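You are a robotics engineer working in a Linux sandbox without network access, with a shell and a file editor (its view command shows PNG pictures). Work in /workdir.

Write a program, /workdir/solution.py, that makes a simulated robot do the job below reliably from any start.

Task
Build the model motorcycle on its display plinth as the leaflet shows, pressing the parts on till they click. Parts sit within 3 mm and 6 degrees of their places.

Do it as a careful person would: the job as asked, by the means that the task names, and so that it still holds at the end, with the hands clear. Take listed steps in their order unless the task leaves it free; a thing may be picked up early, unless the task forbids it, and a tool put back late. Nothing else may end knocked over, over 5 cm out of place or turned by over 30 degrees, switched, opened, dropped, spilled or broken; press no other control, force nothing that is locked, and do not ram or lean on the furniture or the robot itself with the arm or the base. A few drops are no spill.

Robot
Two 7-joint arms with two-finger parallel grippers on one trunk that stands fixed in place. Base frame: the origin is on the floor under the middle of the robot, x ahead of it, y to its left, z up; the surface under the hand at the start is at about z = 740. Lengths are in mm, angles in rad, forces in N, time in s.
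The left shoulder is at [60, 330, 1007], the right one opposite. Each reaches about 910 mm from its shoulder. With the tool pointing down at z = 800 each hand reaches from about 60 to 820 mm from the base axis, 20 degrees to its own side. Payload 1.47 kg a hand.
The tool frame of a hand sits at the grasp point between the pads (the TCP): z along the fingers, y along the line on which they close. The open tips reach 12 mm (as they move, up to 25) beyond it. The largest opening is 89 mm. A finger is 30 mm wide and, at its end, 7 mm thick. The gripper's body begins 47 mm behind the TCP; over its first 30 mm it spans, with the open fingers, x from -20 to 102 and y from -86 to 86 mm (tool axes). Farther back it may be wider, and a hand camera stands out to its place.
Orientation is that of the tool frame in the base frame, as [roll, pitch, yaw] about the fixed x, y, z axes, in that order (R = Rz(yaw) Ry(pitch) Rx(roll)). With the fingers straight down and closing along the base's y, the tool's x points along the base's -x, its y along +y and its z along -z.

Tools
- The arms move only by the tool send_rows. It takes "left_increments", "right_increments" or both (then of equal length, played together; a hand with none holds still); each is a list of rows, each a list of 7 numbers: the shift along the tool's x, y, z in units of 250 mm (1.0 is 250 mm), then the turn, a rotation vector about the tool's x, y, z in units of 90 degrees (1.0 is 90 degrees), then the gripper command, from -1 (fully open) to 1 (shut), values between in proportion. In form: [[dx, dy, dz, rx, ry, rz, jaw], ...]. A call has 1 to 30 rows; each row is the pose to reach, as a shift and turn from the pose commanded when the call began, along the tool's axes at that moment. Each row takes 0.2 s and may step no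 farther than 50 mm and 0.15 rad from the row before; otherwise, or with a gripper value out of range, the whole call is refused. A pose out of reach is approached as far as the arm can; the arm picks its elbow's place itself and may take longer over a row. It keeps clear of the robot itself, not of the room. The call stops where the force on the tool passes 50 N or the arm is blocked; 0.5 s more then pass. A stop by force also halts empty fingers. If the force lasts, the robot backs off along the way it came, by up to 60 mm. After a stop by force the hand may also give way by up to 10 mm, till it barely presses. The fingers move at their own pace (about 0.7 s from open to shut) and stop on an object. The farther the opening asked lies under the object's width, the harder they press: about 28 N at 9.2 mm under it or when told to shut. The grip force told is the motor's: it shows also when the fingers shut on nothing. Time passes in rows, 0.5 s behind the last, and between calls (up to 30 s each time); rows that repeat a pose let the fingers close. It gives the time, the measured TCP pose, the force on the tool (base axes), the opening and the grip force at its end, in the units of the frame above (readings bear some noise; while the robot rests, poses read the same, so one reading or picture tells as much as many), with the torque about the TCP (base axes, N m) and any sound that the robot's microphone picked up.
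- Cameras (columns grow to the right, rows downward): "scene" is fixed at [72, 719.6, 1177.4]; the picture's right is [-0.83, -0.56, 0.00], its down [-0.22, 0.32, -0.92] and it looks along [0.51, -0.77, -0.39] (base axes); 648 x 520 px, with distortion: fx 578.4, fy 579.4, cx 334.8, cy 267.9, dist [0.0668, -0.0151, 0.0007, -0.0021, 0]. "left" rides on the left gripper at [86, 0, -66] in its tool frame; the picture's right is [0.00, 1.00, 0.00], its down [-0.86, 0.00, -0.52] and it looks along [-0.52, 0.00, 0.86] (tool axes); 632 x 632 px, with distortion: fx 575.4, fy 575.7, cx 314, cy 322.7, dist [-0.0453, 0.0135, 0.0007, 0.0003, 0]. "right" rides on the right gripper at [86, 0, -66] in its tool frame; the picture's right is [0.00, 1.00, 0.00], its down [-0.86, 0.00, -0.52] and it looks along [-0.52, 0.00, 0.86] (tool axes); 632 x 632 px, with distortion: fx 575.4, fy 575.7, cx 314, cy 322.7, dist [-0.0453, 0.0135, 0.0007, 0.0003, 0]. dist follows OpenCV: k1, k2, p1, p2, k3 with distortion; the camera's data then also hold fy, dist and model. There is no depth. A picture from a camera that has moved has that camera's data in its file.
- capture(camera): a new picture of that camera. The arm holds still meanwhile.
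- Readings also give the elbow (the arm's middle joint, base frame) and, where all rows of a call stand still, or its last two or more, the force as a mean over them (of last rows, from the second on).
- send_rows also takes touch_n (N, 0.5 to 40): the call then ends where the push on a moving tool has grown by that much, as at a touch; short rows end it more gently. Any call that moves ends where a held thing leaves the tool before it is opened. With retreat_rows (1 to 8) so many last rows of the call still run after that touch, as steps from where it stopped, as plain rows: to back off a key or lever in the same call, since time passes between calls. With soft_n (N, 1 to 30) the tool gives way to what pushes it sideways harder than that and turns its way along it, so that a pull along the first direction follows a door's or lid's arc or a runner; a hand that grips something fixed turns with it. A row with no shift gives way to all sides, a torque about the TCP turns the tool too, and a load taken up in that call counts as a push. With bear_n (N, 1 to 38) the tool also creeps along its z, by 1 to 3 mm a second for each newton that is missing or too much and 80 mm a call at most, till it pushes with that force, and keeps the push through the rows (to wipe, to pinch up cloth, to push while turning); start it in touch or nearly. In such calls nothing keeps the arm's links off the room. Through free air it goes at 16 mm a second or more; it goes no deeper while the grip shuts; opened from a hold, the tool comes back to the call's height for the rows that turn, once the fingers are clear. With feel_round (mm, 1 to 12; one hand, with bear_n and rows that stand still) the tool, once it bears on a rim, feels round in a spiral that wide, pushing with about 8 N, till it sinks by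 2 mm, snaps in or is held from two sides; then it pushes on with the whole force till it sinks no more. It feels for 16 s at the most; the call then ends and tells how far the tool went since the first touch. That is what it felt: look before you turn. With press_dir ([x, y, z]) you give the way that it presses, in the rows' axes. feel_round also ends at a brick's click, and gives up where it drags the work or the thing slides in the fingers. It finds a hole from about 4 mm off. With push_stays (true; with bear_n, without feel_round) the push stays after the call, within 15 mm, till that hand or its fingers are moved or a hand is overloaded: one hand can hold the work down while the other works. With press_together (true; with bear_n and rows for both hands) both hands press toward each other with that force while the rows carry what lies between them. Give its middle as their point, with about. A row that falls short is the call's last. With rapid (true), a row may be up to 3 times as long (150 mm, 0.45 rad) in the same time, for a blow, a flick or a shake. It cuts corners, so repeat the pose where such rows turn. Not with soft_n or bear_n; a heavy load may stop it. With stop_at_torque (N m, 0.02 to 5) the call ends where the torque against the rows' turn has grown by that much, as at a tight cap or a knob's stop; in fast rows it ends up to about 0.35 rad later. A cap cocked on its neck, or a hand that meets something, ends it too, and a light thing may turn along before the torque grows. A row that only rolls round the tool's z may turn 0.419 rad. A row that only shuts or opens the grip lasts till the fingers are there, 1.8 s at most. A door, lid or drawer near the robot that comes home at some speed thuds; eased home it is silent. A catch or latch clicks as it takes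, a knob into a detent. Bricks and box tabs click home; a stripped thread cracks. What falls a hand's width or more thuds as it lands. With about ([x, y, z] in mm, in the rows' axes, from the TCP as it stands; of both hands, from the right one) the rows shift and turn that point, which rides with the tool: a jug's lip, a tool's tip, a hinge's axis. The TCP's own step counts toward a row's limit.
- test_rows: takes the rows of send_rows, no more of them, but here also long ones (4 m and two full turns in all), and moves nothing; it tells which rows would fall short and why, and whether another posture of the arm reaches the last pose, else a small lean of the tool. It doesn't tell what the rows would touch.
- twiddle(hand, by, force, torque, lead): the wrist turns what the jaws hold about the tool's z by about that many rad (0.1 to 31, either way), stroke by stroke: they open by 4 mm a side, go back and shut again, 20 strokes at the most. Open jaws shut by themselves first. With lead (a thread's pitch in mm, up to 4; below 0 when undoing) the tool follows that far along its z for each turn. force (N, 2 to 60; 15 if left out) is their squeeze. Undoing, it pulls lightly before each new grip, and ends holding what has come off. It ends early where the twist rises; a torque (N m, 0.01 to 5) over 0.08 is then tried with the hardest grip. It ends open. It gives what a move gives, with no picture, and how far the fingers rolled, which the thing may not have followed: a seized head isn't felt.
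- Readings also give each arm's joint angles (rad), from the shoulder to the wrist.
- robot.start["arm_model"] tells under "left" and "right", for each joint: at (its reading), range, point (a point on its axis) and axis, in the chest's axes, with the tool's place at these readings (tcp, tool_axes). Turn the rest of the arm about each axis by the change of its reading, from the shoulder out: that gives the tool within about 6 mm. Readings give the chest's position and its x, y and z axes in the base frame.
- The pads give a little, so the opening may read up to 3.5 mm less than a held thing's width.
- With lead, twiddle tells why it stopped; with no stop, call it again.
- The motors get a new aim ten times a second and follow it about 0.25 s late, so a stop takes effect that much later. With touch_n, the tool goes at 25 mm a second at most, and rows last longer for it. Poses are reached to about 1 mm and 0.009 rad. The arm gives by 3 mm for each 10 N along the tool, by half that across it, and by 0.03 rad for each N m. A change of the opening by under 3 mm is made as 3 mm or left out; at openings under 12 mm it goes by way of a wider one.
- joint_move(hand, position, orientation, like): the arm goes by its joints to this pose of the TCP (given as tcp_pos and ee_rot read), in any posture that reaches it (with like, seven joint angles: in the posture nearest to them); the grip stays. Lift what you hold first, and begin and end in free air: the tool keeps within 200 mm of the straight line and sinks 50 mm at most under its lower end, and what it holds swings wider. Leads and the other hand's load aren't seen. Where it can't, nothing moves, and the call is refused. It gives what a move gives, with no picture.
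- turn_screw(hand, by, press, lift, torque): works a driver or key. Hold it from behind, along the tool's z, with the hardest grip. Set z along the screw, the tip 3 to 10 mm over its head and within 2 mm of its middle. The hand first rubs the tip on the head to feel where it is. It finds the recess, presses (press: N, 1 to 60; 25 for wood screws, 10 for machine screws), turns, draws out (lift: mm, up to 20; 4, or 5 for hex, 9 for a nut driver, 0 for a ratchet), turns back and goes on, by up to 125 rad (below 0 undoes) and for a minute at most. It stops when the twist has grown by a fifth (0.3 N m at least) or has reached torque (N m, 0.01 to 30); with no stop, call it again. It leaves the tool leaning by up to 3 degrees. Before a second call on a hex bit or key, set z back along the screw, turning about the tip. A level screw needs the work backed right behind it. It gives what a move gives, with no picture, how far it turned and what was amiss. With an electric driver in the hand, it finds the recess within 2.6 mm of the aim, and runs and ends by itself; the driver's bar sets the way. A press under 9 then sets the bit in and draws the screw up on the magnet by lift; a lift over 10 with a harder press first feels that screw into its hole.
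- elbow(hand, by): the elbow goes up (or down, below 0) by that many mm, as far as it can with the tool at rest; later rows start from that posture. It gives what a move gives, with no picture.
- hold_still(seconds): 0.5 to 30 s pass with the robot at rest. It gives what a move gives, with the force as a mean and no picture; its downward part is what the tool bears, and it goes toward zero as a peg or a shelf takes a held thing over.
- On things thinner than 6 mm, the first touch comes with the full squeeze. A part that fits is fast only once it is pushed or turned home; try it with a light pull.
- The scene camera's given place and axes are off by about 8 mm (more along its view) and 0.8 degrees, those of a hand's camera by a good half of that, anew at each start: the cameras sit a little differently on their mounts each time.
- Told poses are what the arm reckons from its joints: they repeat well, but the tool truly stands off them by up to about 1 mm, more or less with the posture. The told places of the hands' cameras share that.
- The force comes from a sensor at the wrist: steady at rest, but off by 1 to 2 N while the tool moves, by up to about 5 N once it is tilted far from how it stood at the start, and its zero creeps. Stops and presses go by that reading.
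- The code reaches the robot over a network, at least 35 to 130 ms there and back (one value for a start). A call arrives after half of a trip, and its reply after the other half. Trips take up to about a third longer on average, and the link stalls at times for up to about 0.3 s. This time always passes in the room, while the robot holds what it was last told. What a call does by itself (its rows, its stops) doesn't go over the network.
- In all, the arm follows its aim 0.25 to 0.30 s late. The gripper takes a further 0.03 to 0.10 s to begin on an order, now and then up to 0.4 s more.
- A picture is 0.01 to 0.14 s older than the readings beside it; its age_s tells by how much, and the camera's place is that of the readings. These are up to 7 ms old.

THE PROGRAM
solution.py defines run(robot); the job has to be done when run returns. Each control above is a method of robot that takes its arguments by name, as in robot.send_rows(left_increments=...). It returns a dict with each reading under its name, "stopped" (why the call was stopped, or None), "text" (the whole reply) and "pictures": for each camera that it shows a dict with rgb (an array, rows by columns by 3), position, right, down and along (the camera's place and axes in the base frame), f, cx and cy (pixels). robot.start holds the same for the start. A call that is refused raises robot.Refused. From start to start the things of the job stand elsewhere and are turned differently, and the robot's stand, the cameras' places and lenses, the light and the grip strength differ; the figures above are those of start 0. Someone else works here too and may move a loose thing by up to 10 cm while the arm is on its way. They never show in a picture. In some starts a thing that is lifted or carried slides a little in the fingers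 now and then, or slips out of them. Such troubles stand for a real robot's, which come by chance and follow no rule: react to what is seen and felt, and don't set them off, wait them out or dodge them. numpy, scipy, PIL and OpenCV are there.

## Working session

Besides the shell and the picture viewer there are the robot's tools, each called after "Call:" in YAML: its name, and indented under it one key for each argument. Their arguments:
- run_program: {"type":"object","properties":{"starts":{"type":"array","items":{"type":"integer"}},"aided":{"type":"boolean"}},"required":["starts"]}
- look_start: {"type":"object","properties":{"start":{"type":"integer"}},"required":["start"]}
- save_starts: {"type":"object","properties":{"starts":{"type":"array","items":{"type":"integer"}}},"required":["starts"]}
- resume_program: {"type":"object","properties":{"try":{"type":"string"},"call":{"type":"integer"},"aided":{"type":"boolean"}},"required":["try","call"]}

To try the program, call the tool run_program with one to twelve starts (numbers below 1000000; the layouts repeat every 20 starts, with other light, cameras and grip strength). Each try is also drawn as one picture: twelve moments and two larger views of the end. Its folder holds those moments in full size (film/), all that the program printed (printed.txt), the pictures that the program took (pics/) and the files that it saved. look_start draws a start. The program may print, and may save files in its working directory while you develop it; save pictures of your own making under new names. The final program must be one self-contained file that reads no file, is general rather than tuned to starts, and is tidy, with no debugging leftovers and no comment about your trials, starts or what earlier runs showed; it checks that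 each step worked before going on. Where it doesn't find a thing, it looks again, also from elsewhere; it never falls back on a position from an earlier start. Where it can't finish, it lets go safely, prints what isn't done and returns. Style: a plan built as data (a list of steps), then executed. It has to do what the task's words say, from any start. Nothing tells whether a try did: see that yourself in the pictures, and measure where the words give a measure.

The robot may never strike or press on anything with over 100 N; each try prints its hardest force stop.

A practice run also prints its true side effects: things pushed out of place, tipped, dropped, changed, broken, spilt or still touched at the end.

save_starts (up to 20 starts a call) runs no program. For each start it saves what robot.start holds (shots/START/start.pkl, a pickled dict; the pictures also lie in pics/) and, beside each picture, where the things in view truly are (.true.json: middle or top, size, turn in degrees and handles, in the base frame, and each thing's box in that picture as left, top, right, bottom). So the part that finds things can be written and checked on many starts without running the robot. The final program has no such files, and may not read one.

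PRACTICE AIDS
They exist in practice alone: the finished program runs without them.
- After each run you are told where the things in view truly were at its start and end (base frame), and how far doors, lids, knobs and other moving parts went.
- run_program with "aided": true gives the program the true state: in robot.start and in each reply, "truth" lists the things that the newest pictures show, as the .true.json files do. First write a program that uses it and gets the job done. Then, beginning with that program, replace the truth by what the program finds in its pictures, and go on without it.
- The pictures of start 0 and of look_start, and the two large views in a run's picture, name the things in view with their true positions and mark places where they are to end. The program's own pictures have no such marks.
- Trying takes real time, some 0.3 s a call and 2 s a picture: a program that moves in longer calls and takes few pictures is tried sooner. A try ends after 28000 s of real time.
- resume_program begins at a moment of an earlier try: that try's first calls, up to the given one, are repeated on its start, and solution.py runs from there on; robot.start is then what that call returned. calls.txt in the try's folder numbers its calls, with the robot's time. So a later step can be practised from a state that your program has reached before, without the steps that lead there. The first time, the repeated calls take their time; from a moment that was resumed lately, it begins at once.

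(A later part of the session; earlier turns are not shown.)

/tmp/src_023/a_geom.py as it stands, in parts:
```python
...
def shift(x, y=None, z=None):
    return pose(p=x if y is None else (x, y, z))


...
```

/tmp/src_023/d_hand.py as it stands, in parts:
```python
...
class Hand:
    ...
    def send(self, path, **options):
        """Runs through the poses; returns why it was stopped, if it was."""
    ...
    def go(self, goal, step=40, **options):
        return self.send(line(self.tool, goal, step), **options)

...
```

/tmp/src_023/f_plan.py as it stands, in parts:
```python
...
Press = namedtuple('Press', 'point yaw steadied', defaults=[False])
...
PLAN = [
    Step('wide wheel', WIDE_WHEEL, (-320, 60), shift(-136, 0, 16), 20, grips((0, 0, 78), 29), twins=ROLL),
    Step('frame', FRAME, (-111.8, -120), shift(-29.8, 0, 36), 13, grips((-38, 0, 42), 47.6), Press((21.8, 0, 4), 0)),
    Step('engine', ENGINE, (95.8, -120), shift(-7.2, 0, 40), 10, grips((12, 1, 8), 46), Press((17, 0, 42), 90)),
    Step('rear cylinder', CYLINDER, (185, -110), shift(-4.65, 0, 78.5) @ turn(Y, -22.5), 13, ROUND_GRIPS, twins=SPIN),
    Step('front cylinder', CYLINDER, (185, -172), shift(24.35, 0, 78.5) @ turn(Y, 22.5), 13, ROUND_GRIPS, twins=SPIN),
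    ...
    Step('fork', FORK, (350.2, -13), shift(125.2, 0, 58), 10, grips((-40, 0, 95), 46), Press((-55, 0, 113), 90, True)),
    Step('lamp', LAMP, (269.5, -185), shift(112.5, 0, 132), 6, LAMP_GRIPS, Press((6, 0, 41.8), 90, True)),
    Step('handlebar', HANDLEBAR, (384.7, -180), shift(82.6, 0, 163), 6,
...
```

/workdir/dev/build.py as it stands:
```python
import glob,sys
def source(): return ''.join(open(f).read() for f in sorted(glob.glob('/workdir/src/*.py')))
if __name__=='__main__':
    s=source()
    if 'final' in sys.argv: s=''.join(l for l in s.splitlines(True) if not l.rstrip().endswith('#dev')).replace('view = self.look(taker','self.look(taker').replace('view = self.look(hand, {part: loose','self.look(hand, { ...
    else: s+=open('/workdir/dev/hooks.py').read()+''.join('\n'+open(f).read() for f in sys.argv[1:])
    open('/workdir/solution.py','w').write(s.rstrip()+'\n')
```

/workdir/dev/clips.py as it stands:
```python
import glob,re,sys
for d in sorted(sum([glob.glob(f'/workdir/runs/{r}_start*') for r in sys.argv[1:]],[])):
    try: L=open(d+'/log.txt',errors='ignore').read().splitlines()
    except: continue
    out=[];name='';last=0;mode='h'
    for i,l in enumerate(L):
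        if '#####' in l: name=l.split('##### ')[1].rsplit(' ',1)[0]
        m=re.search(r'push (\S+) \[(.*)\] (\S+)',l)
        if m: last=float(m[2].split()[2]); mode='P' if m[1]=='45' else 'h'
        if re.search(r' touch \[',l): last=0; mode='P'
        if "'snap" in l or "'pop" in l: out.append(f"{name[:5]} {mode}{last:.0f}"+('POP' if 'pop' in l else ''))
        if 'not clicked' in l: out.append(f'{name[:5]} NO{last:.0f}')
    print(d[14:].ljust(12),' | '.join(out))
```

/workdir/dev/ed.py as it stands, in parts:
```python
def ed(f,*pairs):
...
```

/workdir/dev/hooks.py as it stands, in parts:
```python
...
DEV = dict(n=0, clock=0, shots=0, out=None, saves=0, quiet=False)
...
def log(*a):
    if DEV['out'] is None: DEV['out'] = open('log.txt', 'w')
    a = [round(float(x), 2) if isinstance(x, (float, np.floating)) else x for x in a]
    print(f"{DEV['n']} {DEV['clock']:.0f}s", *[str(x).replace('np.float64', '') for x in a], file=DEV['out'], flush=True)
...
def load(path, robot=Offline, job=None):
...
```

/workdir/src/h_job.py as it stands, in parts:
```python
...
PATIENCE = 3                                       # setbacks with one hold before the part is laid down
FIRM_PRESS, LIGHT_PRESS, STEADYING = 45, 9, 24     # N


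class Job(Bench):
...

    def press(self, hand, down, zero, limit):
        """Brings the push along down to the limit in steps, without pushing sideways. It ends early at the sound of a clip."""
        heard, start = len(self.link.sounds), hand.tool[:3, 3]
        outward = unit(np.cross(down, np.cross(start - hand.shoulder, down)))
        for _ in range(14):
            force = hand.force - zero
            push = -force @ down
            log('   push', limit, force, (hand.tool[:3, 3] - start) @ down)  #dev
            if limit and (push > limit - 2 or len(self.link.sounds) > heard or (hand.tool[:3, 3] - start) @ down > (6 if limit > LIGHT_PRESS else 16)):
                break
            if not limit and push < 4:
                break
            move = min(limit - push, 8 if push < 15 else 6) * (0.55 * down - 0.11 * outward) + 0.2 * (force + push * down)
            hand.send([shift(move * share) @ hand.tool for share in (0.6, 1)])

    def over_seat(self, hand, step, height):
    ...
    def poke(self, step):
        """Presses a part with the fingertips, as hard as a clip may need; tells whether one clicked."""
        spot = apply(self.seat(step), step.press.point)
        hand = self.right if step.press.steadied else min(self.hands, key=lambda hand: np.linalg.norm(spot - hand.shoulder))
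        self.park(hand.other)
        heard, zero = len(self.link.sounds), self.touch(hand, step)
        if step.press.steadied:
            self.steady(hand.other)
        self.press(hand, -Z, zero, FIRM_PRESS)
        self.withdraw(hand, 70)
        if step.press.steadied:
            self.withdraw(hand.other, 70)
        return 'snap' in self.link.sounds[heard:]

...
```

```bash
cd /workdir; head -40 runs/027_start52/printed.txt | cut -c1-200; grep -a -A22 "##### front cylinder" runs/024_start52/log.txt | cut -c1-180
```

```text
TRUTH [('engine', [570.0, -1.0, 812.0], -85.0)]
550 692s touch [ 0.61 -0.1  -1.36 -0.1  -0.12 -0.12]
TRUTH [('finned', [569.0, 4.0, 843.0], -44.0), ('finned', [572.0, -54.0, 842.0], -76.0), ('engine', [570.0, -1.0, 812.0], -85.0)]
TRUTH [('finned', [569.0, 4.0, 843.0], -44.0), ('finned', [572.0, -54.0, 842.0], -77.0), ('engine', [570.0, -1.0, 812.0], -85.0)]
556 702s touch [0.43 0.25 0.57 0.12 0.1  0.33]
557 704s steady [-4.64  1.87 25.29]
557 704s    push 45 [0.21 0.08 0.1 ] 0.0
558 705s    push 45 [ 0.17 -0.32  5.8 ] 0.3
TRUTH [('finned', [569.0, 3.0, 843.0], -44.0), ('finned', [572.0, -54.0, 842.0], -77.0), ('engine', [570.0, -1.0, 812.0], -85.0)]
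559 706s    push 45 [-0.19  0.11 11.8 ] 0.5
560 707s    push 45 [-2.17  0.48 17.3 ] 1.6
561 708s    call send_rows {} {'heard': 'snap'}
561 708s    push 45 [-2.13 -0.22 22.  ] 1.8
568 720s laid right cost 0.0 [-0.06 -0.12  0.02 -0.01  0.   -0.07] 0.6
571 725s grasped 27.6 28 28.1 [ 0.   -0.11 -0.33  0.02  0.01  0.37]
573 727s slid? 4.73 1.07 0.69 [ 0.61 -0.1  -0.2   1.   -0.23  2.76]
573 727s inhand [ 0.36  0.08  0.04 -0.04  0.08  0.07] 0.68 plinth [-1.37  0.58 -0.31] 0.0
576 730s slid? 3.87 1.81 0.87 [-0.32 -0.01 -1.22  8.99 -4.38 -1.68]
576 730s inhand [ 0.86  2.32 -0.99  8.99 -4.38 -1.68] 0.86 plinth [-1.47  0.01  0.18] 0.92
576 730s at [ 0.49 -4.31 43.38 -8.83 -4.5   1.37]
580 734s inhand [ 0.05 -0.01 -0.01 -0.03 -0.09  0.03] 0.8 plinth [-1.48  0.04  0.16] 0.93
580 734s at [-0.6  -0.21 16.04  0.08  0.04  0.13]
581 736s height [ 0.18  0.08  7.73 -0.04 -0.01  0.14] [0. 0. 0.]
TRUTH [('finned', [569.0, 3.0, 843.0], -44.0), ('finned', [572.0, -54.0, 842.0], -78.0), ('engine', [570.0, -1.0, 812.0], -85.0)]
582 737s height [ 0.08  0.52  0.72  0.01 -0.07 -0.32] [0.01 0.1  0.5 ]
582 737s height [ 0.08  0.52  0.72  0.01 -0.07 -0.32] [0.01 0.1  0.5 ]
582 737s height [ 0.08  0.52  0.72  0.01 -0.07 -0.32] [0.01 0.1  0.5 ]
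582 737s height [ 0.08  0.52  0.72  0.01 -0.07 -0.32] [0.01 0.1  0.5 ]
582 737s height [ 0.08  0.52  0.72  0.01 -0.07 -0.32] [0.01 0.1  0.5 ]
582 737s    push 0 [0.01 0.1  0.5 ] 0.0
585 740s after [-0.02  0.63  1.19  0.78  0.18 -0.49] 0.83 plinth [-1.49  0.06  0.15]
591 750s touch [ 0.43 -0.37 -0.2  -0.26  0.24 -0.15]
597 759s touch [ 0.23  0.23  0.54 -0.2  -0.   -0.13]
598 761s steady [-4.92 -0.22 25.38]
598 761s    push 45 [-0.13 -0.29  0.8 ] 0.0
599 762s    push 45 [-0.25 -0.5   5.8 ] 0.4
600 763s    push 45 [-1.03 -0.15 11.8 ] 0.9
TRUTH [('finned', [569.0, 3.0, 843.0], -44.0), ('finned', [572.0, -54.0, 841.0], -78.0), ('engine', [570.0, -1.0, 812.0], -85.0)]
601 764s    push 45 [-0.54 -0.31 17.4 ] 1.4
TRUTH [('finned', [569.0, 3.0, 843.0], -44.0), ('finned', [572.0, -54.0, 841.0], -79.0), ('engine', [570.0, -1.0, 812.0], -85.0)]
200 260s ##### front cylinder 0
205 268s laid right cost 0.0 [ 0.43  0.15 -0.07  0.02 -0.01  0.13] 0.71
208 273s grasped 27.1 27.6 27.4 [-0.53 -0.66  0.19  0.12  0.07  0.12]
210 274s slid? 15.55 0.99 0.87 [ 0.3  -0.47 -0.31 -0.06 -0.03  0.07]
210 274s inhand [ 0.21 -0.48 -0.19 -0.02  0.01 -0.01] 0.87 plinth [-0.69  0.31  0.22] 0.0
213 278s slid? 15.4 1.0 0.87 [ 0.19 -0.05 -0.25  0.02 -0.13 -0.65]
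213 278s inhand [ 0.12 -0.05 -0.14  0.   -0.08 -0.03] 0.86 plinth [-0.64  0.27  0.17] 0.85
213 278s at [-14.83   0.58  66.29   0.19  -0.11   0.03]
217 283s slid? 15.17 1.0 0.86 [ 0.09 -0.   -0.11  0.13 -0.02 -0.78]
217 283s inhand [ 0.06  0.01 -0.07  0.06 -0.01 -0.02] 0.86 plinth [-0.64  0.27  0.15] 0.91
217 283s at [-0.66 -0.2  16.49 -0.14  0.33  0.55]
218 286s height [ 0.07 -0.1  15.34 -0.03 -0.18 -0.14] [0. 0. 0.]
219 287s height [ 0.49  0.    0.05 -0.03 -0.18 -0.14] [0.41 0.06 0.6 ]
219 287s    push 9 [0.41 0.06 0.6 ] 0.0
220 288s    push 9 [ 3.87 -3.05  7.39] 0.09
220 288s height [ 0.45  0.16 -0.03  0.05 -0.07 -0.19] [ 3.87 -3.05  7.39]
220 288s height [ 0.45  0.16 -0.03  0.05 -0.07 -0.19] [ 3.87 -3.05  7.39]
220 288s height [ 0.45  0.16 -0.03  0.05 -0.07 -0.19] [ 3.87 -3.05  7.39]
220 288s height [ 0.45  0.16 -0.03  0.05 -0.07 -0.19] [ 3.87 -3.05  7.39]
220 288s    push 0 [ 3.87 -3.05  7.39] 0.0
221 289s    push 0 [ 0.1  -0.01  0.6 ] -0.09
224 292s after [-0.33 -0.4   0.11 -0.48  1.65  0.03] 0.77 plinth [-0.75  0.33  0.12]
224 292s == saved s039_front_cylinder.pkl cpu 59 MB 269
```

```bash
cd /workdir/dev; cat > watch.py <<'E'
class Watch:
    words=('cyl','engine')
    def __init__(s, robot): s.r = robot; s.start = robot.start; s.Refused = robot.Refused; s.last=None
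    def __getattr__(s, k):
        def call(**kw):
            r = getattr(s.r, k)(**kw)
            if k=='send_rows':
                t=s.r.capture(camera='scene')['truth']
                now=[(a['name'][:6], a.get('centre', a.get('middle')), a.get('yaw')) for a in t if any(w in a['name'] for w in s.words)]
                if now!=s.last: print('TRUTH',now)
                s.last=now
            return r
        return call
E
cat > x2.py <<'E'
def run(robot):
    job,_=load('/workdir/runs/024_start52/s088_v_fork.pkl',Watch(robot))
    DEV['out']=sys.stdout; DEV['quiet']=True; job.link.reply=robot.start
    hand=job.left; T=hand.tool
    for k in range(1,9):
        hand.go(T@shift(0,0,-7*k),15); log(k,hand.force)
E
python build.py watch.py x2.py
```

```text
(no output)
```

Call:
resume_program:
  try: "024_start52"
  call: 531
  aided: true

```text
start 52: the program ran to its end; ended at 674 s after 16 calls; force stops 0; side effects: bike fork is still touched; picture: runs/028_start52/film.png
truly, at the start (base frame, mm): wide wheel middle [603.0, 315.0, 799.0], turned -85.0 degrees; narrow wheel middle [657.0, -323.0, 799.0], turned -85.0 degrees; finned cylinder middle [476.0, -203.0, 765.0], turned -85.0 degrees; finned cylinder middle [414.0, -208.0, 765.0], turned -85.0 degrees; pillion pad middle [397.0, 257.0, 752.0], turned -85.0 degrees; leather pannier middle [326.0, 346.0, 764.0], turned -85.0 degrees; leather pannier middle [334.0, 252.0, 764.0], turned -85.0 degrees; main frame middle [438.0, 92.0, 796.0], turned -85.0 degrees; engine block middle [460.0, -114.0, 771.0], turned -85.0 degrees; twin exhaust middle [357.0, 64.0, 778.0], turned -85.0 degrees; frame backbone middle [514.0, -353.0, 785.0], turned -85.0 degrees; rear fender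 middle [488.0, 309.0, 776.0], turned -85.0 degrees; painted tank middle [373.0, -110.0, 760.0], turned -85.0 degrees; rider saddle middle [388.0, 356.0, 752.0], turned -85.0 degrees; front fork middle [588.0, -364.0, 774.0], turned -71.0 degrees; round headlamp middle [409.0, -294.0, 771.0], turned -85.0 degrees
truly, at the end (base frame, mm): wide wheel middle [558.0, 129.0, 815.0], turned -85.0 degrees; narrow wheel middle [582.0, -142.0, 815.0], turned -85.0 degrees; finned cylinder middle [569.0, 6.0, 843.0], turned -40.0 degrees; finned cylinder middle [573.0, -39.0, 843.0], turned -70.0 degrees; pillion pad middle [397.0, 257.0, 752.0], turned -85.0 degrees; leather pannier middle [326.0, 346.0, 764.0], turned -85.0 degrees; leather pannier middle [334.0, 252.0, 764.0], turned -85.0 degrees; main frame middle [565.0, 23.0, 832.0], turned -85.0 degrees; engine block middle [571.0, 2.0, 812.0], turned -85.0 degrees; twin exhaust middle [537.0, 33.0, 818.0], turned -85.0 degrees; frame backbone middle [572.0, -17.0, 886.0], turned -85.0 degrees; rear fender middle [558.0, 127.0, 853.0], turned -85.0 degrees; painted tank middle [573.0, -28.0, 898.0], turned -85.0 degrees; rider saddle middle [565.0, 59.0, 871.0], turned -85.0 degrees; front fork middle [577.0, -103.0, 935.0], turned -85.0 degrees; round headlamp middle [409.0, -294.0, 771.0], turned -85.0 degrees
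TRUTH [('finned', [569.0, 3.0, 843.0], -38.0), ('finned', [573.0, -42.0, 843.0], -70.0), ('engine', [570.0, -1.0, 812.0], -85.0)]
527 667s 1 [ 0.53  0.26 -1.3 ]
TRUTH [('finned', [568.0, 4.0, 844.0], -38.0), ('finned', [572.0, -41.0, 844.0], -70.0), ('engine', [570.0, -1.0, 813.0], -85.0)]
528 668s 2 [ 3.57 -0.51 -5.5 ]
TRUTH [('finned', [569.0, 8.0, 850.0], -38.0), ('finned', [573.0, -36.0, 852.0], -70.0), ('engine', [570.0, 2.0, 819.0], -85.0)]
529 669s 3 [ 4.48 -0.49 -5.2 ]
TRUTH [('finned', [569.0, 11.0, 854.0], -37.0), ('finned', [572.0, -33.0, 856.0], -70.0), ('engine', [570.0, 5.0, 823.0], -85.0)]
530 670s 4 [ 3.4  -0.19 -5.8 ]
TRUTH [('finned', [569.0, 14.0, 858.0], -37.0), ('finned', [573.0, -30.0, 861.0], -70.0), ('engine', [571.0, 7.0, 827.0], -85.0)]
531 671s 5 [ 2.56 -0.62 -5.7 ]
TRUTH [('finned', [569.0, 17.0, 862.0], -37.0), ('finned', [572.0, -27.0, 867.0], -70.0), ('engine', [570.0, 9.0, 832.0], -85.0)]
532 672s 6 [ 1.32  0.09 -6.3 ]
TRUTH [('finned', [569.0, 6.0, 843.0], -40.0), ('finned', [573.0, -39.0, 843.0], -70.0), ('engine', [571.0, 2.0, 812.0], -85.0)]
533 672s 7 [ 0.41  0.07 -0.6 ]
534 674s 8 [ 0.24  0.48 -1.3 ]
```

```bash
cd /workdir; for s in 40 43 46 48 52 54; do echo "== $s"; awk '/##### handlebar/{f=1} /##### right pannier/{f=0} f' runs/024_start$s/log.txt | grep -a "after\|touch\|push 45\|heard\|TROUBLE" | cut -c1-100 | head -18; done; cd dev; python clips.py 024
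```

```text
== 40
562 649s after [ 1.44  0.41  1.94  1.07 -4.3  -0.26] 0.75 plinth [-0.78  1.37  0.18]
568 658s touch [-0.05  0.34 -2.26 -0.3   0.05  0.29]
574 665s touch [-0.35 -0.07 -1.29 -0.14 -0.05  0.31]
575 667s    push 45 [-0.02 -0.2   0.3 ] 0.0
576 668s    push 45 [ 0.12 -0.02  4.5 ] 0.2
577 669s    push 45 [ 0.3  -0.35  9.  ] 0.7
578 670s    push 45 [-0.13 -0.71 13.6 ] 1.01
579 671s    push 45 [ 0.59 -1.61 17.79] 1.31
580 672s    push 45 [-0.4 -0.7 21.2] 1.51
581 673s    push 45 [-0.41 -0.1  25.5 ] 1.81
582 674s    call send_rows {} {'heard': 'snap'}
582 674s    push 45 [-1.12  1.59 26.51] 2.61
== 43
411 459s after [ 0.84  1.36  2.32  1.84 -2.56 -0.5 ] 0.69 plinth [-1.13  0.63  0.11]
417 467s touch [ 0.17  0.89 -2.89 -0.16  0.01 -0.11]
423 476s touch [ 0.6   0.77 -1.56  0.12  0.27  0.08]
424 477s    push 45 [-0.12  0.5   0.  ] 0.0
425 478s    push 45 [ 0.6  -0.08  5.7 ] 0.3
426 479s    push 45 [ 0.56  0.71 11.7 ] 0.6
427 480s    push 45 [ 0.83 -0.79 17.8 ] 1.2
428 481s    call send_rows {} {'heard': 'snap'}
428 481s    push 45 [ 1.96 -1.55 23.2 ] 2.0
== 46
647 801s after [ 0.99  0.94  2.65  0.58 -3.37 -0.73] 0.74 plinth [-0.57  1.37  0.02]
653 811s touch [ 0.44  1.13 -0.06  0.03 -0.03 -0.15]
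659 819s touch [ 0.61  0.1  -1.86 -0.01  0.04  0.03]
660 821s    push 45 [ 0.2 -0.1  0.1] 0.0
661 822s    push 45 [0.22 0.09 4.7 ] 0.8
662 823s    push 45 [ 0.04  0.18 10.2 ] 1.0
663 824s    push 45 [ 0.05 -0.24 15.4 ] 1.2
664 825s    push 45 [-0.04 -0.64 18.8 ] 1.6
665 826s    push 45 [-0.81  0.66 21.9 ] 1.9
666 827s    push 45 [-0.02 -1.06 26.  ] 2.0
667 828s    push 45 [ 1.48 -2.29 31.39] 2.2
668 829s    push 45 [ 1.   -1.6  34.69] 2.4
669 830s    call send_rows {} {'heard': 'snap'}
669 830s    push 45 [ 1.92 -0.82 38.09] 2.9
== 48
633 603s after [ 0.74  0.92  1.88  0.72 -2.48 -0.42] 0.72 plinth [-1.57  1.41 -0.23]
639 612s touch [ 0.23  0.52 -1.39  0.04  0.08  0.11]
644 619s TROUBLE the left hand touched something too early
654 631s touch [-0.01  1.   -1.39  0.11 -0.43  0.11]
659 637s TROUBLE the left hand touched something too early
669 648s touch [ 0.11  0.71 -1.29  0.04 -0.15 -0.07]
674 655s TROUBLE the left hand touched something too early
684 666s touch [-0.33  1.17 -1.39 -0.19 -0.09 -0.07]
689 672s TROUBLE the left hand touched something too early
699 684s touch [-0.18  0.58 -1.29 -0.3   0.02 -0.07]
704 690s TROUBLE the left hand touched something too early
714 701s touch [ 0.3   0.83 -1.39  0.11  0.25 -0.07]
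720 708s touch [ 0.28 -0.25 -7.47 -0.25 -0.42 -0.25]
721 710s    push 45 [-0.68  0.27  0.6 ] 0.0
722 711s    push 45 [0.12 0.29 5.2 ] 0.4
723 712s    push 45 [-0.03  0.9  10.2 ] 0.6
724 713s    push 45 [ 1.09 -1.02 16.6 ] 0.8
725 714s    push 45 [ 0.37 -0.04 19.4 ] 0.9
== 52
748 939s after [ 0.96  0.16  1.69 -0.42 -3.08 -0.95] 0.68 plinth [-1.77 -0.17  0.51]
754 948s touch [-0.26  0.75 -0.97  0.15  0.12 -0.03]
760 956s touch [ 0.3   0.97 -1.64  0.1   0.18 -0.13]
761 958s    push 45 [ 0.01  0.1  -0.1 ] 0.0
762 959s    push 45 [-0.47  0.34  5.4 ] 0.4
763 960s    push 45 [-0.41 -1.19 11.5 ] 0.7
764 961s    push 45 [-0.   -0.03 17.1 ] 0.9
765 962s    call send_rows {} {'heard': 'snap'}
765 962s    push 45 [-0.03 -2.54 21.7 ] 1.9
== 54
457 564s after [ 0.97  1.33  1.68  2.08 -2.54 -0.18] 0.66 plinth [-1.26  0.54  0.01]
463 572s touch [-0.19  0.64 -1.17 -0.1   0.05  0.05]
469 580s touch [-0.26  0.86 -3.16  0.01  0.07  0.06]
470 581s    push 45 [0.43 0.37 0.3 ] 0.0
471 582s    push 45 [0.92 0.33 5.  ] 0.2
472 583s    push 45 [0.81 0.13 9.9 ] 0.4
473 584s    push 45 [ 1.13  0.5  15.5 ] 0.6
474 585s    push 45 [ 0.72  0.43 19.4 ] 0.8
475 586s    call send_rows {} {'heard': 'snap'}
475 586s    push 45 [ 0.49  1.35 21.5 ] 1.7
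024_start40  frame h25 | engin h20 | exhau h19 | backb h10 | fende h22 | saddl h14 | tank P30 | fork P19 | lamp P23 | handl P26 | pilli h3
024_start43  frame h11 | engin h25 | exhau h18 | backb h14 | fende h19 | saddl h14 | tank h24 | fork P18 | lamp P16 | handl P18 | pilli h2
024_start46  frame h24 | engin h25 | exhau h14 | backb h16 | fende P24 | saddl h12 | tank h25 | fork P19 | lamp P23 | handl P35 | pilli h2
024_start48  frame h20 | engin h19 | exhau h9 | backb h22 | fende h25 | saddl h13 | tank h17 | fork P23 | lamp P19 | handl P44 | pilli h1
024_start52  frame P23 | engin h20 | exhau P26 | backb h25 | fende P24 | saddl P22 | tank h24 | fork P17 | lamp P31POP | lamp P35 | handl P17 | pilli h3POP
024_start54  frame h20 | engin h21 | exhau h22 | backb h8 | fende h25 | saddl P26 | tank h14 | fork P23 | lamp P9 | handl P19 | pilli h2
```

```bash
cd /workdir; head -60 runs/024_start48/log.txt | cut -c1-230 | grep -av "   short" | head -30; grep -a -h " cal \| board " runs/024_start*/log.txt runs/02[012]_start*/log.txt | cut -c1-150
```

```text
0 0s board left None [597.65  49.63 741.41  -0.2   -0.16 -84.72] 0.87 506 0.71
0 0s board right None [593.34  45.38 747.69   0.01   0.03 -84.86] 0.93 900 0.87
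18 20s cal right [ 3.16  1.59  4.69  0.03  0.38 -0.34] [595.68  52.22 746.2    0.02   0.06 -84.56]
0 0s board left None [651.85  -0.51 746.08   0.05  -0.05 -84.11] 0.86 797 0.78
0 0s board right None [659.29   4.92 741.86  -0.02  -0.06 -83.59] 0.9 696 0.83
18 19s cal right [-2.46 -0.38 -6.93  0.07  0.06  0.04] [655.7    3.04 744.8   -0.16  -0.07 -83.48]
35 38s cal left [ 3.37  1.76  1.08  0.14 -0.04 -0.45] [654.42   2.88 746.55  -0.17   0.03 -83.7 ]
0 0s board left None [ 595.09 -179.85  746.19   -0.15    0.21  -92.35] 0.91 772 0.62
0 0s board right None [ 597.13 -176.51  744.98   -0.14    0.23  -92.92] 0.89 475 0.79
39 17s cal right [-3.88  0.31  0.85 -0.4   0.16 -0.43] [ 596.51 -178.99  744.41    0.02    0.13  -92.41]
56 35s cal left [ 2.22  2.62 -0.21 -0.14 -0.25 -0.02] [ 597.61 -179.63  747.19   -0.04   -0.11  -92.48]
0 0s board left None [566.54 -19.91 745.    -0.02   0.49 -88.92] 0.92 633 0.56
0 0s board right None [557.82 -22.19 745.46  -0.27   0.01 -88.72] 0.9 731 0.69
18 19s cal right [-1.58  4.38 -0.08  0.17  0.11  0.35] [561.16 -22.48 745.55  -0.27  -0.05 -89.08]
35 38s cal left [ 1.94 -0.52 -5.38  0.21 -0.36 -0.29] [562.18 -20.38 745.42  -0.02   0.03 -88.97]
0 0s board left None [597.65  49.63 741.41  -0.2   -0.16 -84.72] 0.87 506 0.71
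0 0s board right None [593.34  45.38 747.69   0.01   0.03 -84.86] 0.93 900 0.87
18 20s cal right [ 3.16  1.59  4.69  0.03  0.38 -0.34] [595.68  52.22 746.2    0.02   0.06 -84.56]
148 29s cal left [ 0.22  1.02 -3.58  0.24  0.14  0.22] [596.38  49.75 739.98  -0.2    0.11 -84.83]
0 0s board left None [566.59  -8.4  746.48  -0.56   0.14 -85.22] 0.9 702 0.7
0 0s board right None [568.1   -4.49 743.19  -0.26   0.28 -84.83] 0.86 594 0.68
17 18s cal right [-6.17  2.88 -4.68 -0.28  0.12  0.28] [570.14  -9.25 746.31  -0.03   0.03 -85.13]
34 36s cal left [ 0.15  2.18  0.64 -0.43  0.2   0.22] [569.29  -9.22 745.8   -0.05   0.07 -85.18]
0 0s board left None [584.09  80.45 740.93  -0.12  -0.07 -85.64] 0.9 879 0.77
0 0s board right None [588.23  81.47 747.51   0.13  -0.05 -86.21] 0.89 742 0.61
18 17s cal right [-0.55 -1.56 -1.7   0.53  0.02 -0.51] [582.44  82.05 746.48   0.02   0.09 -85.62]
36 38s cal left [ 1.45  0.8  -7.65 -0.22  0.02  0.05] [582.72  81.69 745.96  -0.01  -0.08 -85.62]
```

```bash
cd /workdir; head -140 runs/024_start48/log.txt | cut -c1-330 | sed -n '1,12p;60,63p;110,135p'; sed -n 15,40p runs/024_start48/calls.txt | tr '\n' ';'; grep -v test_rows runs/024_start48/calls.txt | sed -n 10,25p | tr '\n' ';'; python - <<'E'
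import pickle
st=pickle.load(open('/workdir/runs/024_start48/s001_cal.pkl','rb'))
s=st['start']
for k in ('left_tcp_pos','left_ee_rot','left_joint angles','right_tcp_pos','right_joint angles'): print(k,s[k])
print(s['arm_model']['left']['range'])
import numpy as np
np.set_printoptions(precision=2,suppress=True)
for v in st['views']: print(v['side'],v['told'][:3,3],v['told'][:3,0],v['told'][:3,2])
print(st['reply']['left_joint angles'])
E
```

```text
0 0s board left None [597.65  49.63 741.41  -0.2   -0.16 -84.72] 0.87 506 0.71
0 0s board right None [593.34  45.38 747.69   0.01   0.03 -84.86] 0.93 900 0.87
18 20s cal right [ 3.16  1.59  4.69  0.03  0.38 -0.34] [595.68  52.22 746.2    0.02   0.06 -84.56]
21 24s    short left_ 17 left hand would fall short: row 12, 13, 14, 15, 16, 17 (row 12: joint 7 at its end (1 is at the shoulder); short by 5.0 mm and 1.885 rad; another posture of the arm reaches the last pose)
22 24s    short left_ 26 left hand would fall short: row 17, 18, 19, 20, 21, 22, 23, 24, 25, 26 (row 17: joint 7 at its end (1 is at the shoulder); short by 10.0 mm and 0.07 rad; another posture of the arm reaches the last pose)
23 24s    short left_ 30 left hand would fall short: row 7, 8, 9, 10, 11, 12, 27, 28, 29, 30 (row 7: the arm would meet the robot's body; short by 6.0 mm and 0.209 rad; another posture of the arm reaches the last pose)
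24 24s    short left_ 17 left hand would fall short: row 12, 13, 14, 15, 16, 17 (row 12: the arm would meet the robot's body; short by 4.0 mm and 1.78 rad; another posture of the arm reaches the last pose)
25 24s    short left_ 23 left hand would fall short: row 16, 17, 18, 19, 20, 21, 22, 23 (row 16: joint 7 at its end (1 is at the shoulder); short by 12.0 mm and 0.105 rad; another posture of the arm reaches the last pose)
26 24s    short left_ 30 left hand would fall short: row 7, 8, 9, 10, 11, 12, 27, 28, 29, 30 (row 7: the arm would meet the robot's body; short by 5.0 mm and 0.175 rad; another posture of the arm reaches the last pose)
27 24s    short left_ 17 left hand would fall short: row 12, 13, 14, 15, 16, 17 (row 12: the arm would meet the robot's body; short by 3.0 mm and 1.676 rad; another posture of the arm reaches the last pose)
28 24s    short left_ 20 left hand would fall short: row 14, 15, 16, 17, 18, 19, 20 (row 14: the arm would meet the robot's body; short by 5.0 mm and 0.052 rad; another posture of the arm reaches the last pose)
29 24s    short left_ 30 left hand would fall short: row 7, 8, 9, 10, 11, 12, 28, 29, 30 (row 7: the arm would meet the robot's body; short by 4.0 mm and 0.157 rad; another posture of the arm reaches the last pose)
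81 29s    short left_ 24 left hand would fall short: row 1, 2, 3, 4, 5, 6, 7, 8, 9, 10, 11, 12, 13, 14, 15, 16, 17, 18, 19, 20, 21, 22, 23, 24 (row 1: the arm would meet the robot's body; short by 5.0 mm and 0.035 rad; another posture of the arm reaches the last pose)
82 29s    short left_ 29 left hand would fall short: row 1, 2, 3, 4, 5, 6, 7, 8, 9, 10, 11, 12, 21, 22, 23, 24, 25, 26, 27, 28, 29 (row 1: the arm would meet the robot's body; short by 7.0 mm and 0.244 rad; another posture of the arm reaches the last pose)
83 29s    short left_ 18 left hand would fall short: row 12 (row 12: the arm would meet the robot's body; short by 7.0 mm and 3.578 rad; another posture of the arm reaches the last pose)
84 29s    short left_ 21 left hand would fall short: row 1, 2, 3, 4, 5, 6, 7, 8, 9, 10, 11, 12, 13, 14, 15, 16, 17, 18, 19, 20, 21 (row 1: the arm would meet the robot's body; short by 6.0 mm and 0.052 rad; another posture of the arm reaches the last pose)
133 29s    short left_ 24 left hand would fall short: row 23 (row 23: joint 7 at its end (1 is at the shoulder); short by 3.0 mm and 3.613 rad; another posture of the arm reaches the last pose)
134 29s    short left_ 24 left hand would fall short: row 1, 2, 3, 4, 5, 6, 7, 8, 9, 10, 11, 12, 13, 14, 15, 16, 17, 18, 19, 20, 21, 22, 23, 24 (row 1: the arm would meet the robot's body; short by 4.0 mm and 0.105 rad; another posture of the arm reaches the last pose)
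135 29s    short left_ 23 left hand would fall short: row 1, 2, 3, 4, 5, 6, 7, 8, 15, 16, 17, 18, 19, 20, 21, 22 (row 1: the arm would meet the robot's body; short by 5.0 mm and 0.367 rad; another posture of the arm reaches the last pose)
136 29s    short left_ 24 left hand would fall short: row 23 (row 23: the arm would meet the robot's body; short by 2.0 mm and 3.491 rad; another posture of the arm reaches the last pose)
137 29s    short left_ 24 left hand would fall short: row 1, 2, 3, 4, 5, 6, 7, 8, 9, 10, 11, 12, 13, 14, 15, 16, 17, 18, 19, 20, 21, 22, 23, 24 (row 1: the arm would meet the robot's body; short by 3.0 mm and 0.105 rad; another posture of the arm reaches the last pose)
138 29s    short left_ 23 left hand would fall short: row 1, 2, 3, 4, 5, 6, 7, 8, 15, 16, 17, 18, 19, 20, 21, 22 (row 1: the arm would meet the robot's body; short by 4.0 mm and 0.367 rad; another posture of the arm reaches the last pose)
139 29s    short left_ 24 left hand would fall short: row 23 (row 23: the arm would meet the robot's body; short by 2.0 mm and 3.368 rad; another posture of the arm reaches the last pose)
140 29s    short left_ 24 left hand would fall short: row 1, 2, 3, 4, 5, 6, 7, 8, 9, 10, 11, 12, 13, 14, 15, 16, 17, 18, 19, 20, 21, 22, 23, 24 (row 1: the arm would meet the robot's body; short by 2.0 mm and 0.087 rad; another posture of the arm reaches the last pose)
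141 29s    short left_ 23 left hand would fall short: row 1, 2, 3, 4, 5, 6, 7, 8, 15, 16, 17, 18, 19, 20, 21, 22 (row 1: the arm would meet the robot's body; short by 3.0 mm and 0.367 rad; another posture of the arm reaches the last pose)
142 29s    short left_ 24 left hand would fall short: row 23 (row 23: the arm would meet the robot's body; short by 1.0 mm and 3.281 rad; another posture of the arm reaches the last pose)
143 29s    short left_ 24 left hand would fall short: row 1, 2, 3, 4, 5, 6, 7, 8, 9, 10, 11, 12, 13, 14, 15, 16, 17, 18, 19, 20, 21, 22, 23, 24 (row 1: the arm would meet the robot's body; short by 1.0 mm and 0.087 rad; another posture of the arm reaches the last pose)
144 29s    short left_ 23 left hand would fall short: row 1, 2, 3, 4, 5, 6, 7, 8, 16, 17, 18, 19, 20, 21, 22, 23 (row 1: the arm would meet the robot's body; short by 2.0 mm and 0.367 rad; another posture of the arm reaches the last pose)
145 29s    short left_ 24 left hand would fall short: row 1, 2, 3, 4, 5, 6, 7, 8, 9, 10, 11, 12, 13, 14, 15, 16, 17, 18, 19, 20, 21, 22, 23, 24 (row 1: the arm would meet the robot's body; short by 0.0 mm and 0.087 rad; another posture of the arm reaches the last pose)
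146 29s    short left_ 24 left hand would fall short: row 23, 24 (row 23: the arm would meet the robot's body; short by 0.0 mm and 3.142 rad; another posture of the arm reaches the last pose)
147 29s    short left_ 23 left hand would fall short: row 1, 2, 3, 4, 5, 6, 7, 8, 16, 17, 18, 19, 20, 21, 22, 23 (row 1: the arm would meet the robot's body; short by 0.0 mm and 0.367 rad; another posture of the arm reaches the last pose)
148 29s cal left [ 0.22  1.02 -3.58  0.24  0.14  0.22] [596.38  49.75 739.98  -0.2    0.11 -84.83]
148 29s survey {'backbone': 0.15}
148 29s == saved s001_cal.pkl cpu 8 MB 248
157 47s == saved s002_locate_backbone.pkl cpu 9 MB 248
157 47s recognise backbone 140 False 744 0.85 [399.01 -64.21   7.29] [-0.    1.    0.02]
166 59s == saved s003_close_backbone.pkl cpu 14 MB 248
166 59s recognise backbone 14 False 744 0.85 [399.05 -64.33   7.13] [ 0.    1.   -0.01]
166 59s ##### wide wheel 0
169 66s    short left_ 16 left hand would fall short: row 16 (row 16: joint 7 at its end (1 is at the shoulder); short by 6.0 mm and 4.084 rad; another posture of the arm reaches the last pose)
170 66s    short left_ 16 left hand would fall short: row 1, 2, 3, 4, 5, 6, 7, 8, 9, 10, 11, 12, 13, 14, 15, 16 (row 1: the arm would meet the robot's body; short by 7.0 mm and 0.07 rad; another posture of the arm reaches the last pose)
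171 66s    short left_ 23 left hand would fall short: row 1, 2, 3, 4, 5, 6, 7, 8, 14, 15, 16, 17, 18, 19, 20, 21 (row 1: the arm would meet the robot's body; short by 12.0 mm and 0.384 rad; another posture of the arm reaches the last pose)
15 16.9 s capture;16 17.2 s test_rows;17 19.8 s send_rows;18 19.8 s capture;19 21.2 s test_rows;20 23.6 s send_rows;21 23.7 s test_rows;22 23.8 s test_rows;23 23.9 s test_rows;24 23.9 s test_rows;25 24.0 s test_rows;26 24.1 s test_rows;27 24.2 s test_rows;28 24.2 s test_rows;29 24.3 s test_rows;30 24.4 s test_rows;31 24.5 s test_rows;32 24.6 s test_rows;33 24.6 s test_rows;34 24.7 s test_rows;35 24.8 s test_rows;36 24.9 s test_rows;37 24.9 s test_rows;38 25.0 s test_rows;39 25.1 s test_rows;40 25.2 s test_rows;15 16.9 s capture;17 19.8 s send_rows;18 19.8 s capture;20 23.6 s send_rows;47 29.2 s send_rows;48 29.3 s capture;70 31.0 s capture;104 33.6 s capture;123 35.2 s capture;148 37.4 s capture;150 40.9 s send_rows;151 40.9 s capture;153 42.8 s send_rows;154 42.8 s capture;156 46.7 s send_rows;157 46.8 s capture;left_tcp_pos [464.2, 326.3, 1003.8]
left_ee_rot [3.141, 0.0, 3.142]
left_joint angles [-1.206, -0.525, 1.018, 2.164, 0.459, 1.302, 2.758]
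right_tcp_pos [380.7, -92.0, 1077.1]
right_joint angles [0.829, -0.274, -0.162, 2.005, -0.044, 1.407, -2.463]
[[-3.05433, 3.05433], [-2.02458, 2.05949], [-3.05433, 3.05433], [-0.05236, 3.15905], [-3.05433, 3.05433], [-1.65806, 3.10669], [-3.05433, 3.05433]]
right [ 380.7  -92.  1077.1] [-1. -0.  0.] [ 0. -0. -1.]
right [ 536.91 -166.23  967.9 ] [-0.08  0.86  0.5 ] [-0.04  0.5  -0.87]
right [ 540.57 -216.9   958.21] [-0.09  1.    0.01] [-0.01  0.01 -1.  ]
right [ 609.38 -112.67  957.41] [ 1.    0.1  -0.01] [-0.01 -0.   -1.  ]
right [ 558.96 -281.53  972.01] [ 0.55 -0.76  0.34] [ 0.2  -0.28 -0.94]
right [ 549.96 -196.47  959.47] [ 0.09 -1.   -0.  ] [-0.01  0.   -1.  ]
left [ 464.2  326.3 1003.8] [-1. -0. -0.] [-0.  0. -1.]
left [ 361.71  437.79 1005.43] [ 0.08 -0.86  0.5 ] [ 0.04 -0.5  -0.86]
left [ 361.7   437.82 1005.44] [ 0.08 -0.86  0.5 ] [ 0.04 -0.5  -0.86]
left [ 361.69  437.82 1005.44] [ 0.08 -0.86  0.5 ] [ 0.04 -0.5  -0.86]
left [ 361.7   437.82 1005.44] [ 0.08 -0.86  0.5 ] [ 0.04 -0.5  -0.86]
left [ 361.69  437.82 1005.44] [ 0.08 -0.86  0.5 ] [ 0.04 -0.5  -0.86]
[-2.601, -1.536, 0.89, 2.112, 1.087, 2.648, 3.061]
```

```bash
cd /workdir/dev; cat ed.py; cp -r ../src /tmp/src_024; python - <<'E'
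from ed import ed
ed('h_job.py', '''    def press(self, hand, down, zero, limit):
        """Brings the push along down to the limit in steps, without pushing sideways. It ends early at the sound of a clip."""
''','''    def press(self, hand, down, zero, limit, rock=0):
        """Brings the push along down to the limit in steps, without pushing sideways. It ends early at the sound of a clip.

        With rock, it sways by that many mm along the model at each step, so that a narrow part doesn't jam on its pegs."""
''',
'''            hand.send([shift(move * share) @ hand.tool for share in (0.6, 1)])
''','''            sway = (1, 1, -1, -1, 0) if rock and push > 8 else (0, 0)
            hand.send([shift(move * (1 if k else 0.6) + rock * side * X) @ hand.tool for k, side in enumerate(sway)])
''',
'self.press(hand, -Z, zero, FIRM_PRESS)','self.press(hand, -Z, zero, FIRM_PRESS, ROCK)',
'FIRM_PRESS, LIGHT_PRESS, STEADYING = 45, 9, 24     # N\n','FIRM_PRESS, LIGHT_PRESS, STEADYING = 45, 9, 24     # N\nROCK = 0.6                                         # mm\n')
ed('f_plan.py','Press((6, 0, 41.8), 90, True)','Press((-3, 0, 41.5), 90, True)')
E
ls ../runs/024_start46 | grep handlebar; cat > x2.py <<'E'
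def run(robot):
    import glob
    job,_=load(glob.glob('/workdir/runs/024_start46/s*_v_handlebar_after.pkl')[0],robot)
    DEV['out']=sys.stdout; DEV['quiet']=True
    step=next(s for s in PLAN if s.name=='handlebar'); job.parts['handlebar'].pose=step.seat
    log(job.poke(step))
E
python build.py x2.py; for s in "43 279" "46 508" "52 377"; do set -- $s; awk -v n=$2 '$1>=n-8 && $1<=n+14' ../runs/024_start$1/log.txt | grep -av "height\|push\|short" | cut -c1-130; done
```

```text
def ed(f,*pairs):
    p='/workdir/src/'+f+'.py' if '/' not in f else f; s=open(p).read()
    for a,b in zip(pairs[::2],pairs[1::2]):
        if isinstance(a,tuple):
            i=s.index(a[0]); j=s.index(a[1],i+1) if a[1] else len(s); s=s[:i]+b+s[j:]
        else:
            assert s.count(a)==1,(s.count(a),a); s=s.replace(a,b)
    open(p,'w').write(s)
s118_v_handlebar_laid.pkl
s119_v_handlebar.pkl
s120_v_handlebar.pkl
s121_v_handlebar.pkl
s122_v_handlebar_after.pkl
s123_handlebar.pkl
271 288s after [ 0.09 -0.16  0.5   0.09  0.46  0.24] 0.83 plinth [-0.05 -0.28 -0.  ]
271 288s == saved s055_saddle.pkl cpu 38 MB 272
271 288s ##### tank 0
274 292s laid right cost 0.0 [ 0.4   0.02 -0.07  0.    0.01 -0.04] 0.78
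277 296s grasped 55.6 55 28.1 [ 0.15  1.68 -1.37 -0.04  0.03  0.05]
279 297s slid? 4.38 1.81 0.72 [ 1.71  1.33 -1.81 -0.12  0.44 -0.65]
279 297s inhand [ 1.59  1.3  -1.81 -0.12  0.44 -0.65] 0.72 plinth [-0.05 -0.28 -0.  ] 0.0
282 301s inhand [ 0.09  0.05 -0.12  0.17 -0.4   0.04] 0.73 plinth [-0.04 -0.28  0.06] 0.91
282 301s at [ 0.96 -0.5  61.28 -0.3  -0.46 -0.26]
284 302s inhand [ 0.04  0.01  0.01  0.   -0.16 -0.03] 0.76 plinth [-0.05 -0.3   0.06] 0.93
284 302s at [ 0.68 -0.16 16.36 -0.08 -0.03 -0.19]
291 310s    call send_rows {} {'heard': 'snap'}
503 617s laid right cost 0.0 [ 0.21  0.04 -0.06 -0.04 -0.02 -0.4 ] 0.78
506 622s grasped 55.2 55 27.2 [ 0.37  0.57 -0.71 -0.09 -0.39  0.11]
508 623s slid? 4.86 1.7 0.74 [ 2.31  0.8  -1.97  0.03  0.52 -0.12]
508 623s inhand [ 2.17  0.81 -1.97  0.03  0.52 -0.12] 0.74 plinth [0.52 0.3  0.14] 0.0
511 626s inhand [ 0.09  0.06 -0.15  0.01 -0.42 -0.09] 0.74 plinth [ 0.57  0.23 -0.02] 0.89
511 626s at [ 0.87  0.93 61.38 -0.1  -0.35  0.24]
513 628s inhand [ 0.06 -0.    0.01 -0.08 -0.21 -0.07] 0.75 plinth [0.57 0.24 0.01] 0.95
513 628s at [ 0.91 -0.17 16.4   0.06 -0.12  0.26]
522 639s    call send_rows {} {'heard': 'snap'}
372 466s laid right cost 0.0 [ 0.58  0.06 -0.09 -0.   -0.02 -0.35] 0.77
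375 470s grasped 55.7 55 27.7 [-0.21  0.26 -0.41  0.01 -0.05 -0.12]
377 472s slid? 4.93 1.51 0.7 [ 1.88  0.39 -1.88  0.05  0.66  0.  ]
377 472s inhand [ 1.7   0.39 -1.88  0.05  0.66 -0.  ] 0.7 plinth [0.79 1.2  0.41] 0.0
380 475s inhand [ 0.11 -0.   -0.18 -0.02 -0.36 -0.06] 0.74 plinth [ 0.79  1.12 -0.01] 0.91
380 475s at [ 2.85  2.13 61.77  0.32 -0.26 -0.01]
382 477s inhand [ 0.03 -0.01 -0.01 -0.04 -0.16  0.  ] 0.76 plinth [ 0.79  1.12 -0.04] 0.88
382 477s at [-0.74 -0.34 17.34 -0.3   0.02  0.11]
391 487s    call send_rows {} {'heard': 'snap'}Traceback (most recent call last):
  File "<stdin>", line 2, in <module>
  File "/workdir/dev/ed.py", line 2, in ed
    p='/workdir/src/'+f+'.py' if '/' not in f else f; s=open(p).read()
                                                        ~~~~^^^
FileNotFoundError: [Errno 2] No such file or directory: '/workdir/src/h_job.py.py'
```

Call:
resume_program:
  try: "024_start46"
  call: 647

```text
start 46: the program ran to its end; ended at 832 s after 22 calls; force stops 0; side effects: none; picture: runs/029_start46/film.png
truly, at the start (base frame, mm): wide wheel middle [639.0, 373.0, 799.0], turned -12.0 degrees; narrow wheel middle [632.0, -414.0, 799.0], turned 86.0 degrees; finned cylinder middle [455.0, -208.0, 765.0], turned -89.0 degrees; finned cylinder middle [393.0, -209.0, 765.0], turned -89.0 degrees; pillion pad middle [407.0, 256.0, 752.0], turned -89.0 degrees; leather pannier middle [342.0, 350.0, 764.0], turned -89.0 degrees; leather pannier middle [344.0, 255.0, 764.0], turned -89.0 degrees; main frame middle [437.0, 89.0, 796.0], turned -89.0 degrees; engine block middle [444.0, -118.0, 771.0], turned -89.0 degrees; twin exhaust middle [354.0, 67.0, 778.0], turned -89.0 degrees; frame backbone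 middle [483.0, -360.0, 785.0], turned -89.0 degrees; rear fender middle [501.0, 302.0, 776.0], turned -89.0 degrees; painted tank middle [358.0, -109.0, 760.0], turned -89.0 degrees; rider saddle middle [405.0, 355.0, 752.0], turned -89.0 degrees; front fork middle [555.0, -371.0, 807.0], turned -89.0 degrees; round headlamp middle [381.0, -294.0, 771.0], turned -89.0 degrees
truly, at the end (base frame, mm): wide wheel middle [562.0, 114.0, 815.0], turned -89.0 degrees; narrow wheel middle [566.0, -157.0, 815.0], turned 91.0 degrees; finned cylinder middle [564.0, -9.0, 843.0], turned -89.0 degrees; finned cylinder middle [564.0, -53.0, 843.0], turned -92.0 degrees; pillion pad middle [407.0, 256.0, 752.0], turned -89.0 degrees; leather pannier middle [343.0, 350.0, 764.0], turned -89.0 degrees; leather pannier middle [344.0, 255.0, 764.0], turned -89.0 degrees; main frame middle [560.0, 9.0, 832.0], turned -89.0 degrees; engine block middle [565.0, -13.0, 812.0], turned -89.0 degrees; twin exhaust middle [533.0, 21.0, 818.0], turned -89.0 degrees; frame backbone middle [564.0, -32.0, 886.0], turned -89.0 degrees; rear fender middle [561.0, 113.0, 853.0], turned -89.0 degrees; painted tank middle [564.0, -43.0, 898.0], turned -89.0 degrees; rider saddle middle [562.0, 45.0, 871.0], turned -89.0 degrees; front fork middle [566.0, -146.0, 865.0], turned -89.0 degrees; round headlamp middle [566.0, -134.0, 903.0], turned -90.0 degrees
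653 810s touch [-0.34 -0.09  0.15  0.03 -0.03 -0.21]
659 819s touch [ 0.27  0.68 -1.66  0.11 -0.07  0.02]
660 820s steady [-0.72 -5.48 26.2 ]
660 820s    push 45 [0.2 0.1 0.2] 0.0
661 822s    push 45 [ 0.71 -0.42  4.8 ] 0.4
662 823s    push 45 [ 0.24  0.37 10.  ] 0.4
663 824s    push 45 [ 0.75 -0.75 16.5 ] 0.7
664 825s    push 45 [ 0.05 -1.25 19.6 ] 1.5
665 826s    push 45 [-0.42  0.26 21.8 ] 1.6
666 827s    push 45 [ 0.67 -1.97 27.39] 1.8
667 828s    call send_rows {} {'heard': 'snap'}
667 828s    push 45 [ 1.08 -1.69 30.59] 2.1
669 832s True
```

```bash
cd /workdir/dev; python - <<'E'
from ed import ed
ed('h_job', '''    def press(self, hand, down, zero, limit):
        """Brings the push along down to the limit in steps, without pushing sideways. It ends early at the sound of a clip."""
''','''    def press(self, hand, down, zero, limit, rock=0):
        """Brings the push along down to the limit in steps, without pushing sideways. It ends early at the sound of a clip.

        With rock, it sways by that many mm along the model at each step, so that a narrow part doesn't jam on its pegs."""
''',
'''            hand.send([shift(move * share) @ hand.tool for share in (0.6, 1)])
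''','''            sway = (1, 1, -1, -1, 0) if rock and push > 8 else (0, 0)
            hand.send([shift(move * (1 if k else 0.6) + rock * side * X) @ hand.tool for k, side in enumerate(sway)])
''',
'self.press(hand, -Z, zero, FIRM_PRESS)','self.press(hand, -Z, zero, FIRM_PRESS, ROCK)',
'FIRM_PRESS, LIGHT_PRESS, STEADYING = 45, 9, 24     # N\n','FIRM_PRESS, LIGHT_PRESS, STEADYING = 45, 9, 24     # N\nROCK = 0.6                                         # mm\n')
ed('f_plan','Press((6, 0, 41.8), 90, True)','Press((-3, 0, 41.5), 90, True)')
E
python build.py x2.py
```

```text
(no output)
```

Call:
resume_program:
  try: "024_start46"
  call: 647

```text
start 46: the program ran to its end; ended at 837 s after 23 calls; force stops 0; side effects: none; picture: runs/030_start46/film.png
truly, at the start (base frame, mm): wide wheel middle [639.0, 373.0, 799.0], turned -12.0 degrees; narrow wheel middle [632.0, -414.0, 799.0], turned 86.0 degrees; finned cylinder middle [455.0, -208.0, 765.0], turned -89.0 degrees; finned cylinder middle [393.0, -209.0, 765.0], turned -89.0 degrees; pillion pad middle [407.0, 256.0, 752.0], turned -89.0 degrees; leather pannier middle [342.0, 350.0, 764.0], turned -89.0 degrees; leather pannier middle [344.0, 255.0, 764.0], turned -89.0 degrees; main frame middle [437.0, 89.0, 796.0], turned -89.0 degrees; engine block middle [444.0, -118.0, 771.0], turned -89.0 degrees; twin exhaust middle [354.0, 67.0, 778.0], turned -89.0 degrees; frame backbone middle [483.0, -360.0, 785.0], turned -89.0 degrees; rear fender middle [501.0, 302.0, 776.0], turned -89.0 degrees; painted tank middle [358.0, -109.0, 760.0], turned -89.0 degrees; rider saddle middle [405.0, 355.0, 752.0], turned -89.0 degrees; front fork middle [555.0, -371.0, 807.0],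 turned -89.0 degrees; round headlamp middle [381.0, -294.0, 771.0], turned -89.0 degrees
truly, at the end (base frame, mm): wide wheel middle [562.0, 114.0, 815.0], turned -89.0 degrees; narrow wheel middle [566.0, -156.0, 815.0], turned 91.0 degrees; finned cylinder middle [564.0, -9.0, 843.0], turned -89.0 degrees; finned cylinder middle [565.0, -53.0, 843.0], turned -92.0 degrees; pillion pad middle [408.0, 256.0, 752.0], turned -89.0 degrees; leather pannier middle [343.0, 350.0, 764.0], turned -89.0 degrees; leather pannier middle [345.0, 255.0, 764.0], turned -89.0 degrees; main frame middle [560.0, 9.0, 832.0], turned -89.0 degrees; engine block middle [565.0, -13.0, 812.0], turned -89.0 degrees; twin exhaust middle [534.0, 21.0, 818.0], turned -89.0 degrees; frame backbone middle [564.0, -32.0, 886.0], turned -89.0 degrees; rear fender middle [562.0, 113.0, 853.0], turned -89.0 degrees; painted tank middle [564.0, -43.0, 898.0], turned -89.0 degrees; rider saddle middle [563.0, 45.0, 871.0], turned -89.0 degrees; front fork middle [566.0, -146.0, 865.0], turned -89.0 degrees; round headlamp middle [566.0, -134.0, 903.0], turned -90.0 degrees
653 810s touch [ 0.24  1.02 -0.06 -0.27 -0.09 -0.1 ]
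659 819s touch [ 0.06  1.17 -1.65  0.05 -0.18  0.01]
660 821s steady [ 0.67 -6.41 26.4 ]
660 821s    push 45 [ 0.71  0.49 -0.  ] 0.0
661 822s    push 45 [1.12 0.07 4.5 ] 0.7
662 823s    push 45 [0.54 0.57 9.9 ] 0.9
663 824s    push 45 [ 0.76  0.35 15.4 ] 1.1
664 826s    push 45 [-0.34 -0.64 18.7 ] 1.8
665 828s    push 45 [-0.32  0.45 21.9 ] 2.0
666 829s    push 45 [ 0.28 -1.06 26.2 ] 2.1
667 831s    push 45 [ 0.49 -1.18 31.  ] 2.3
668 833s    call send_rows {} {'heard': 'snap'}
668 833s    push 45 [ 2.89 -2.12 34.39] 2.9
670 837s True
```

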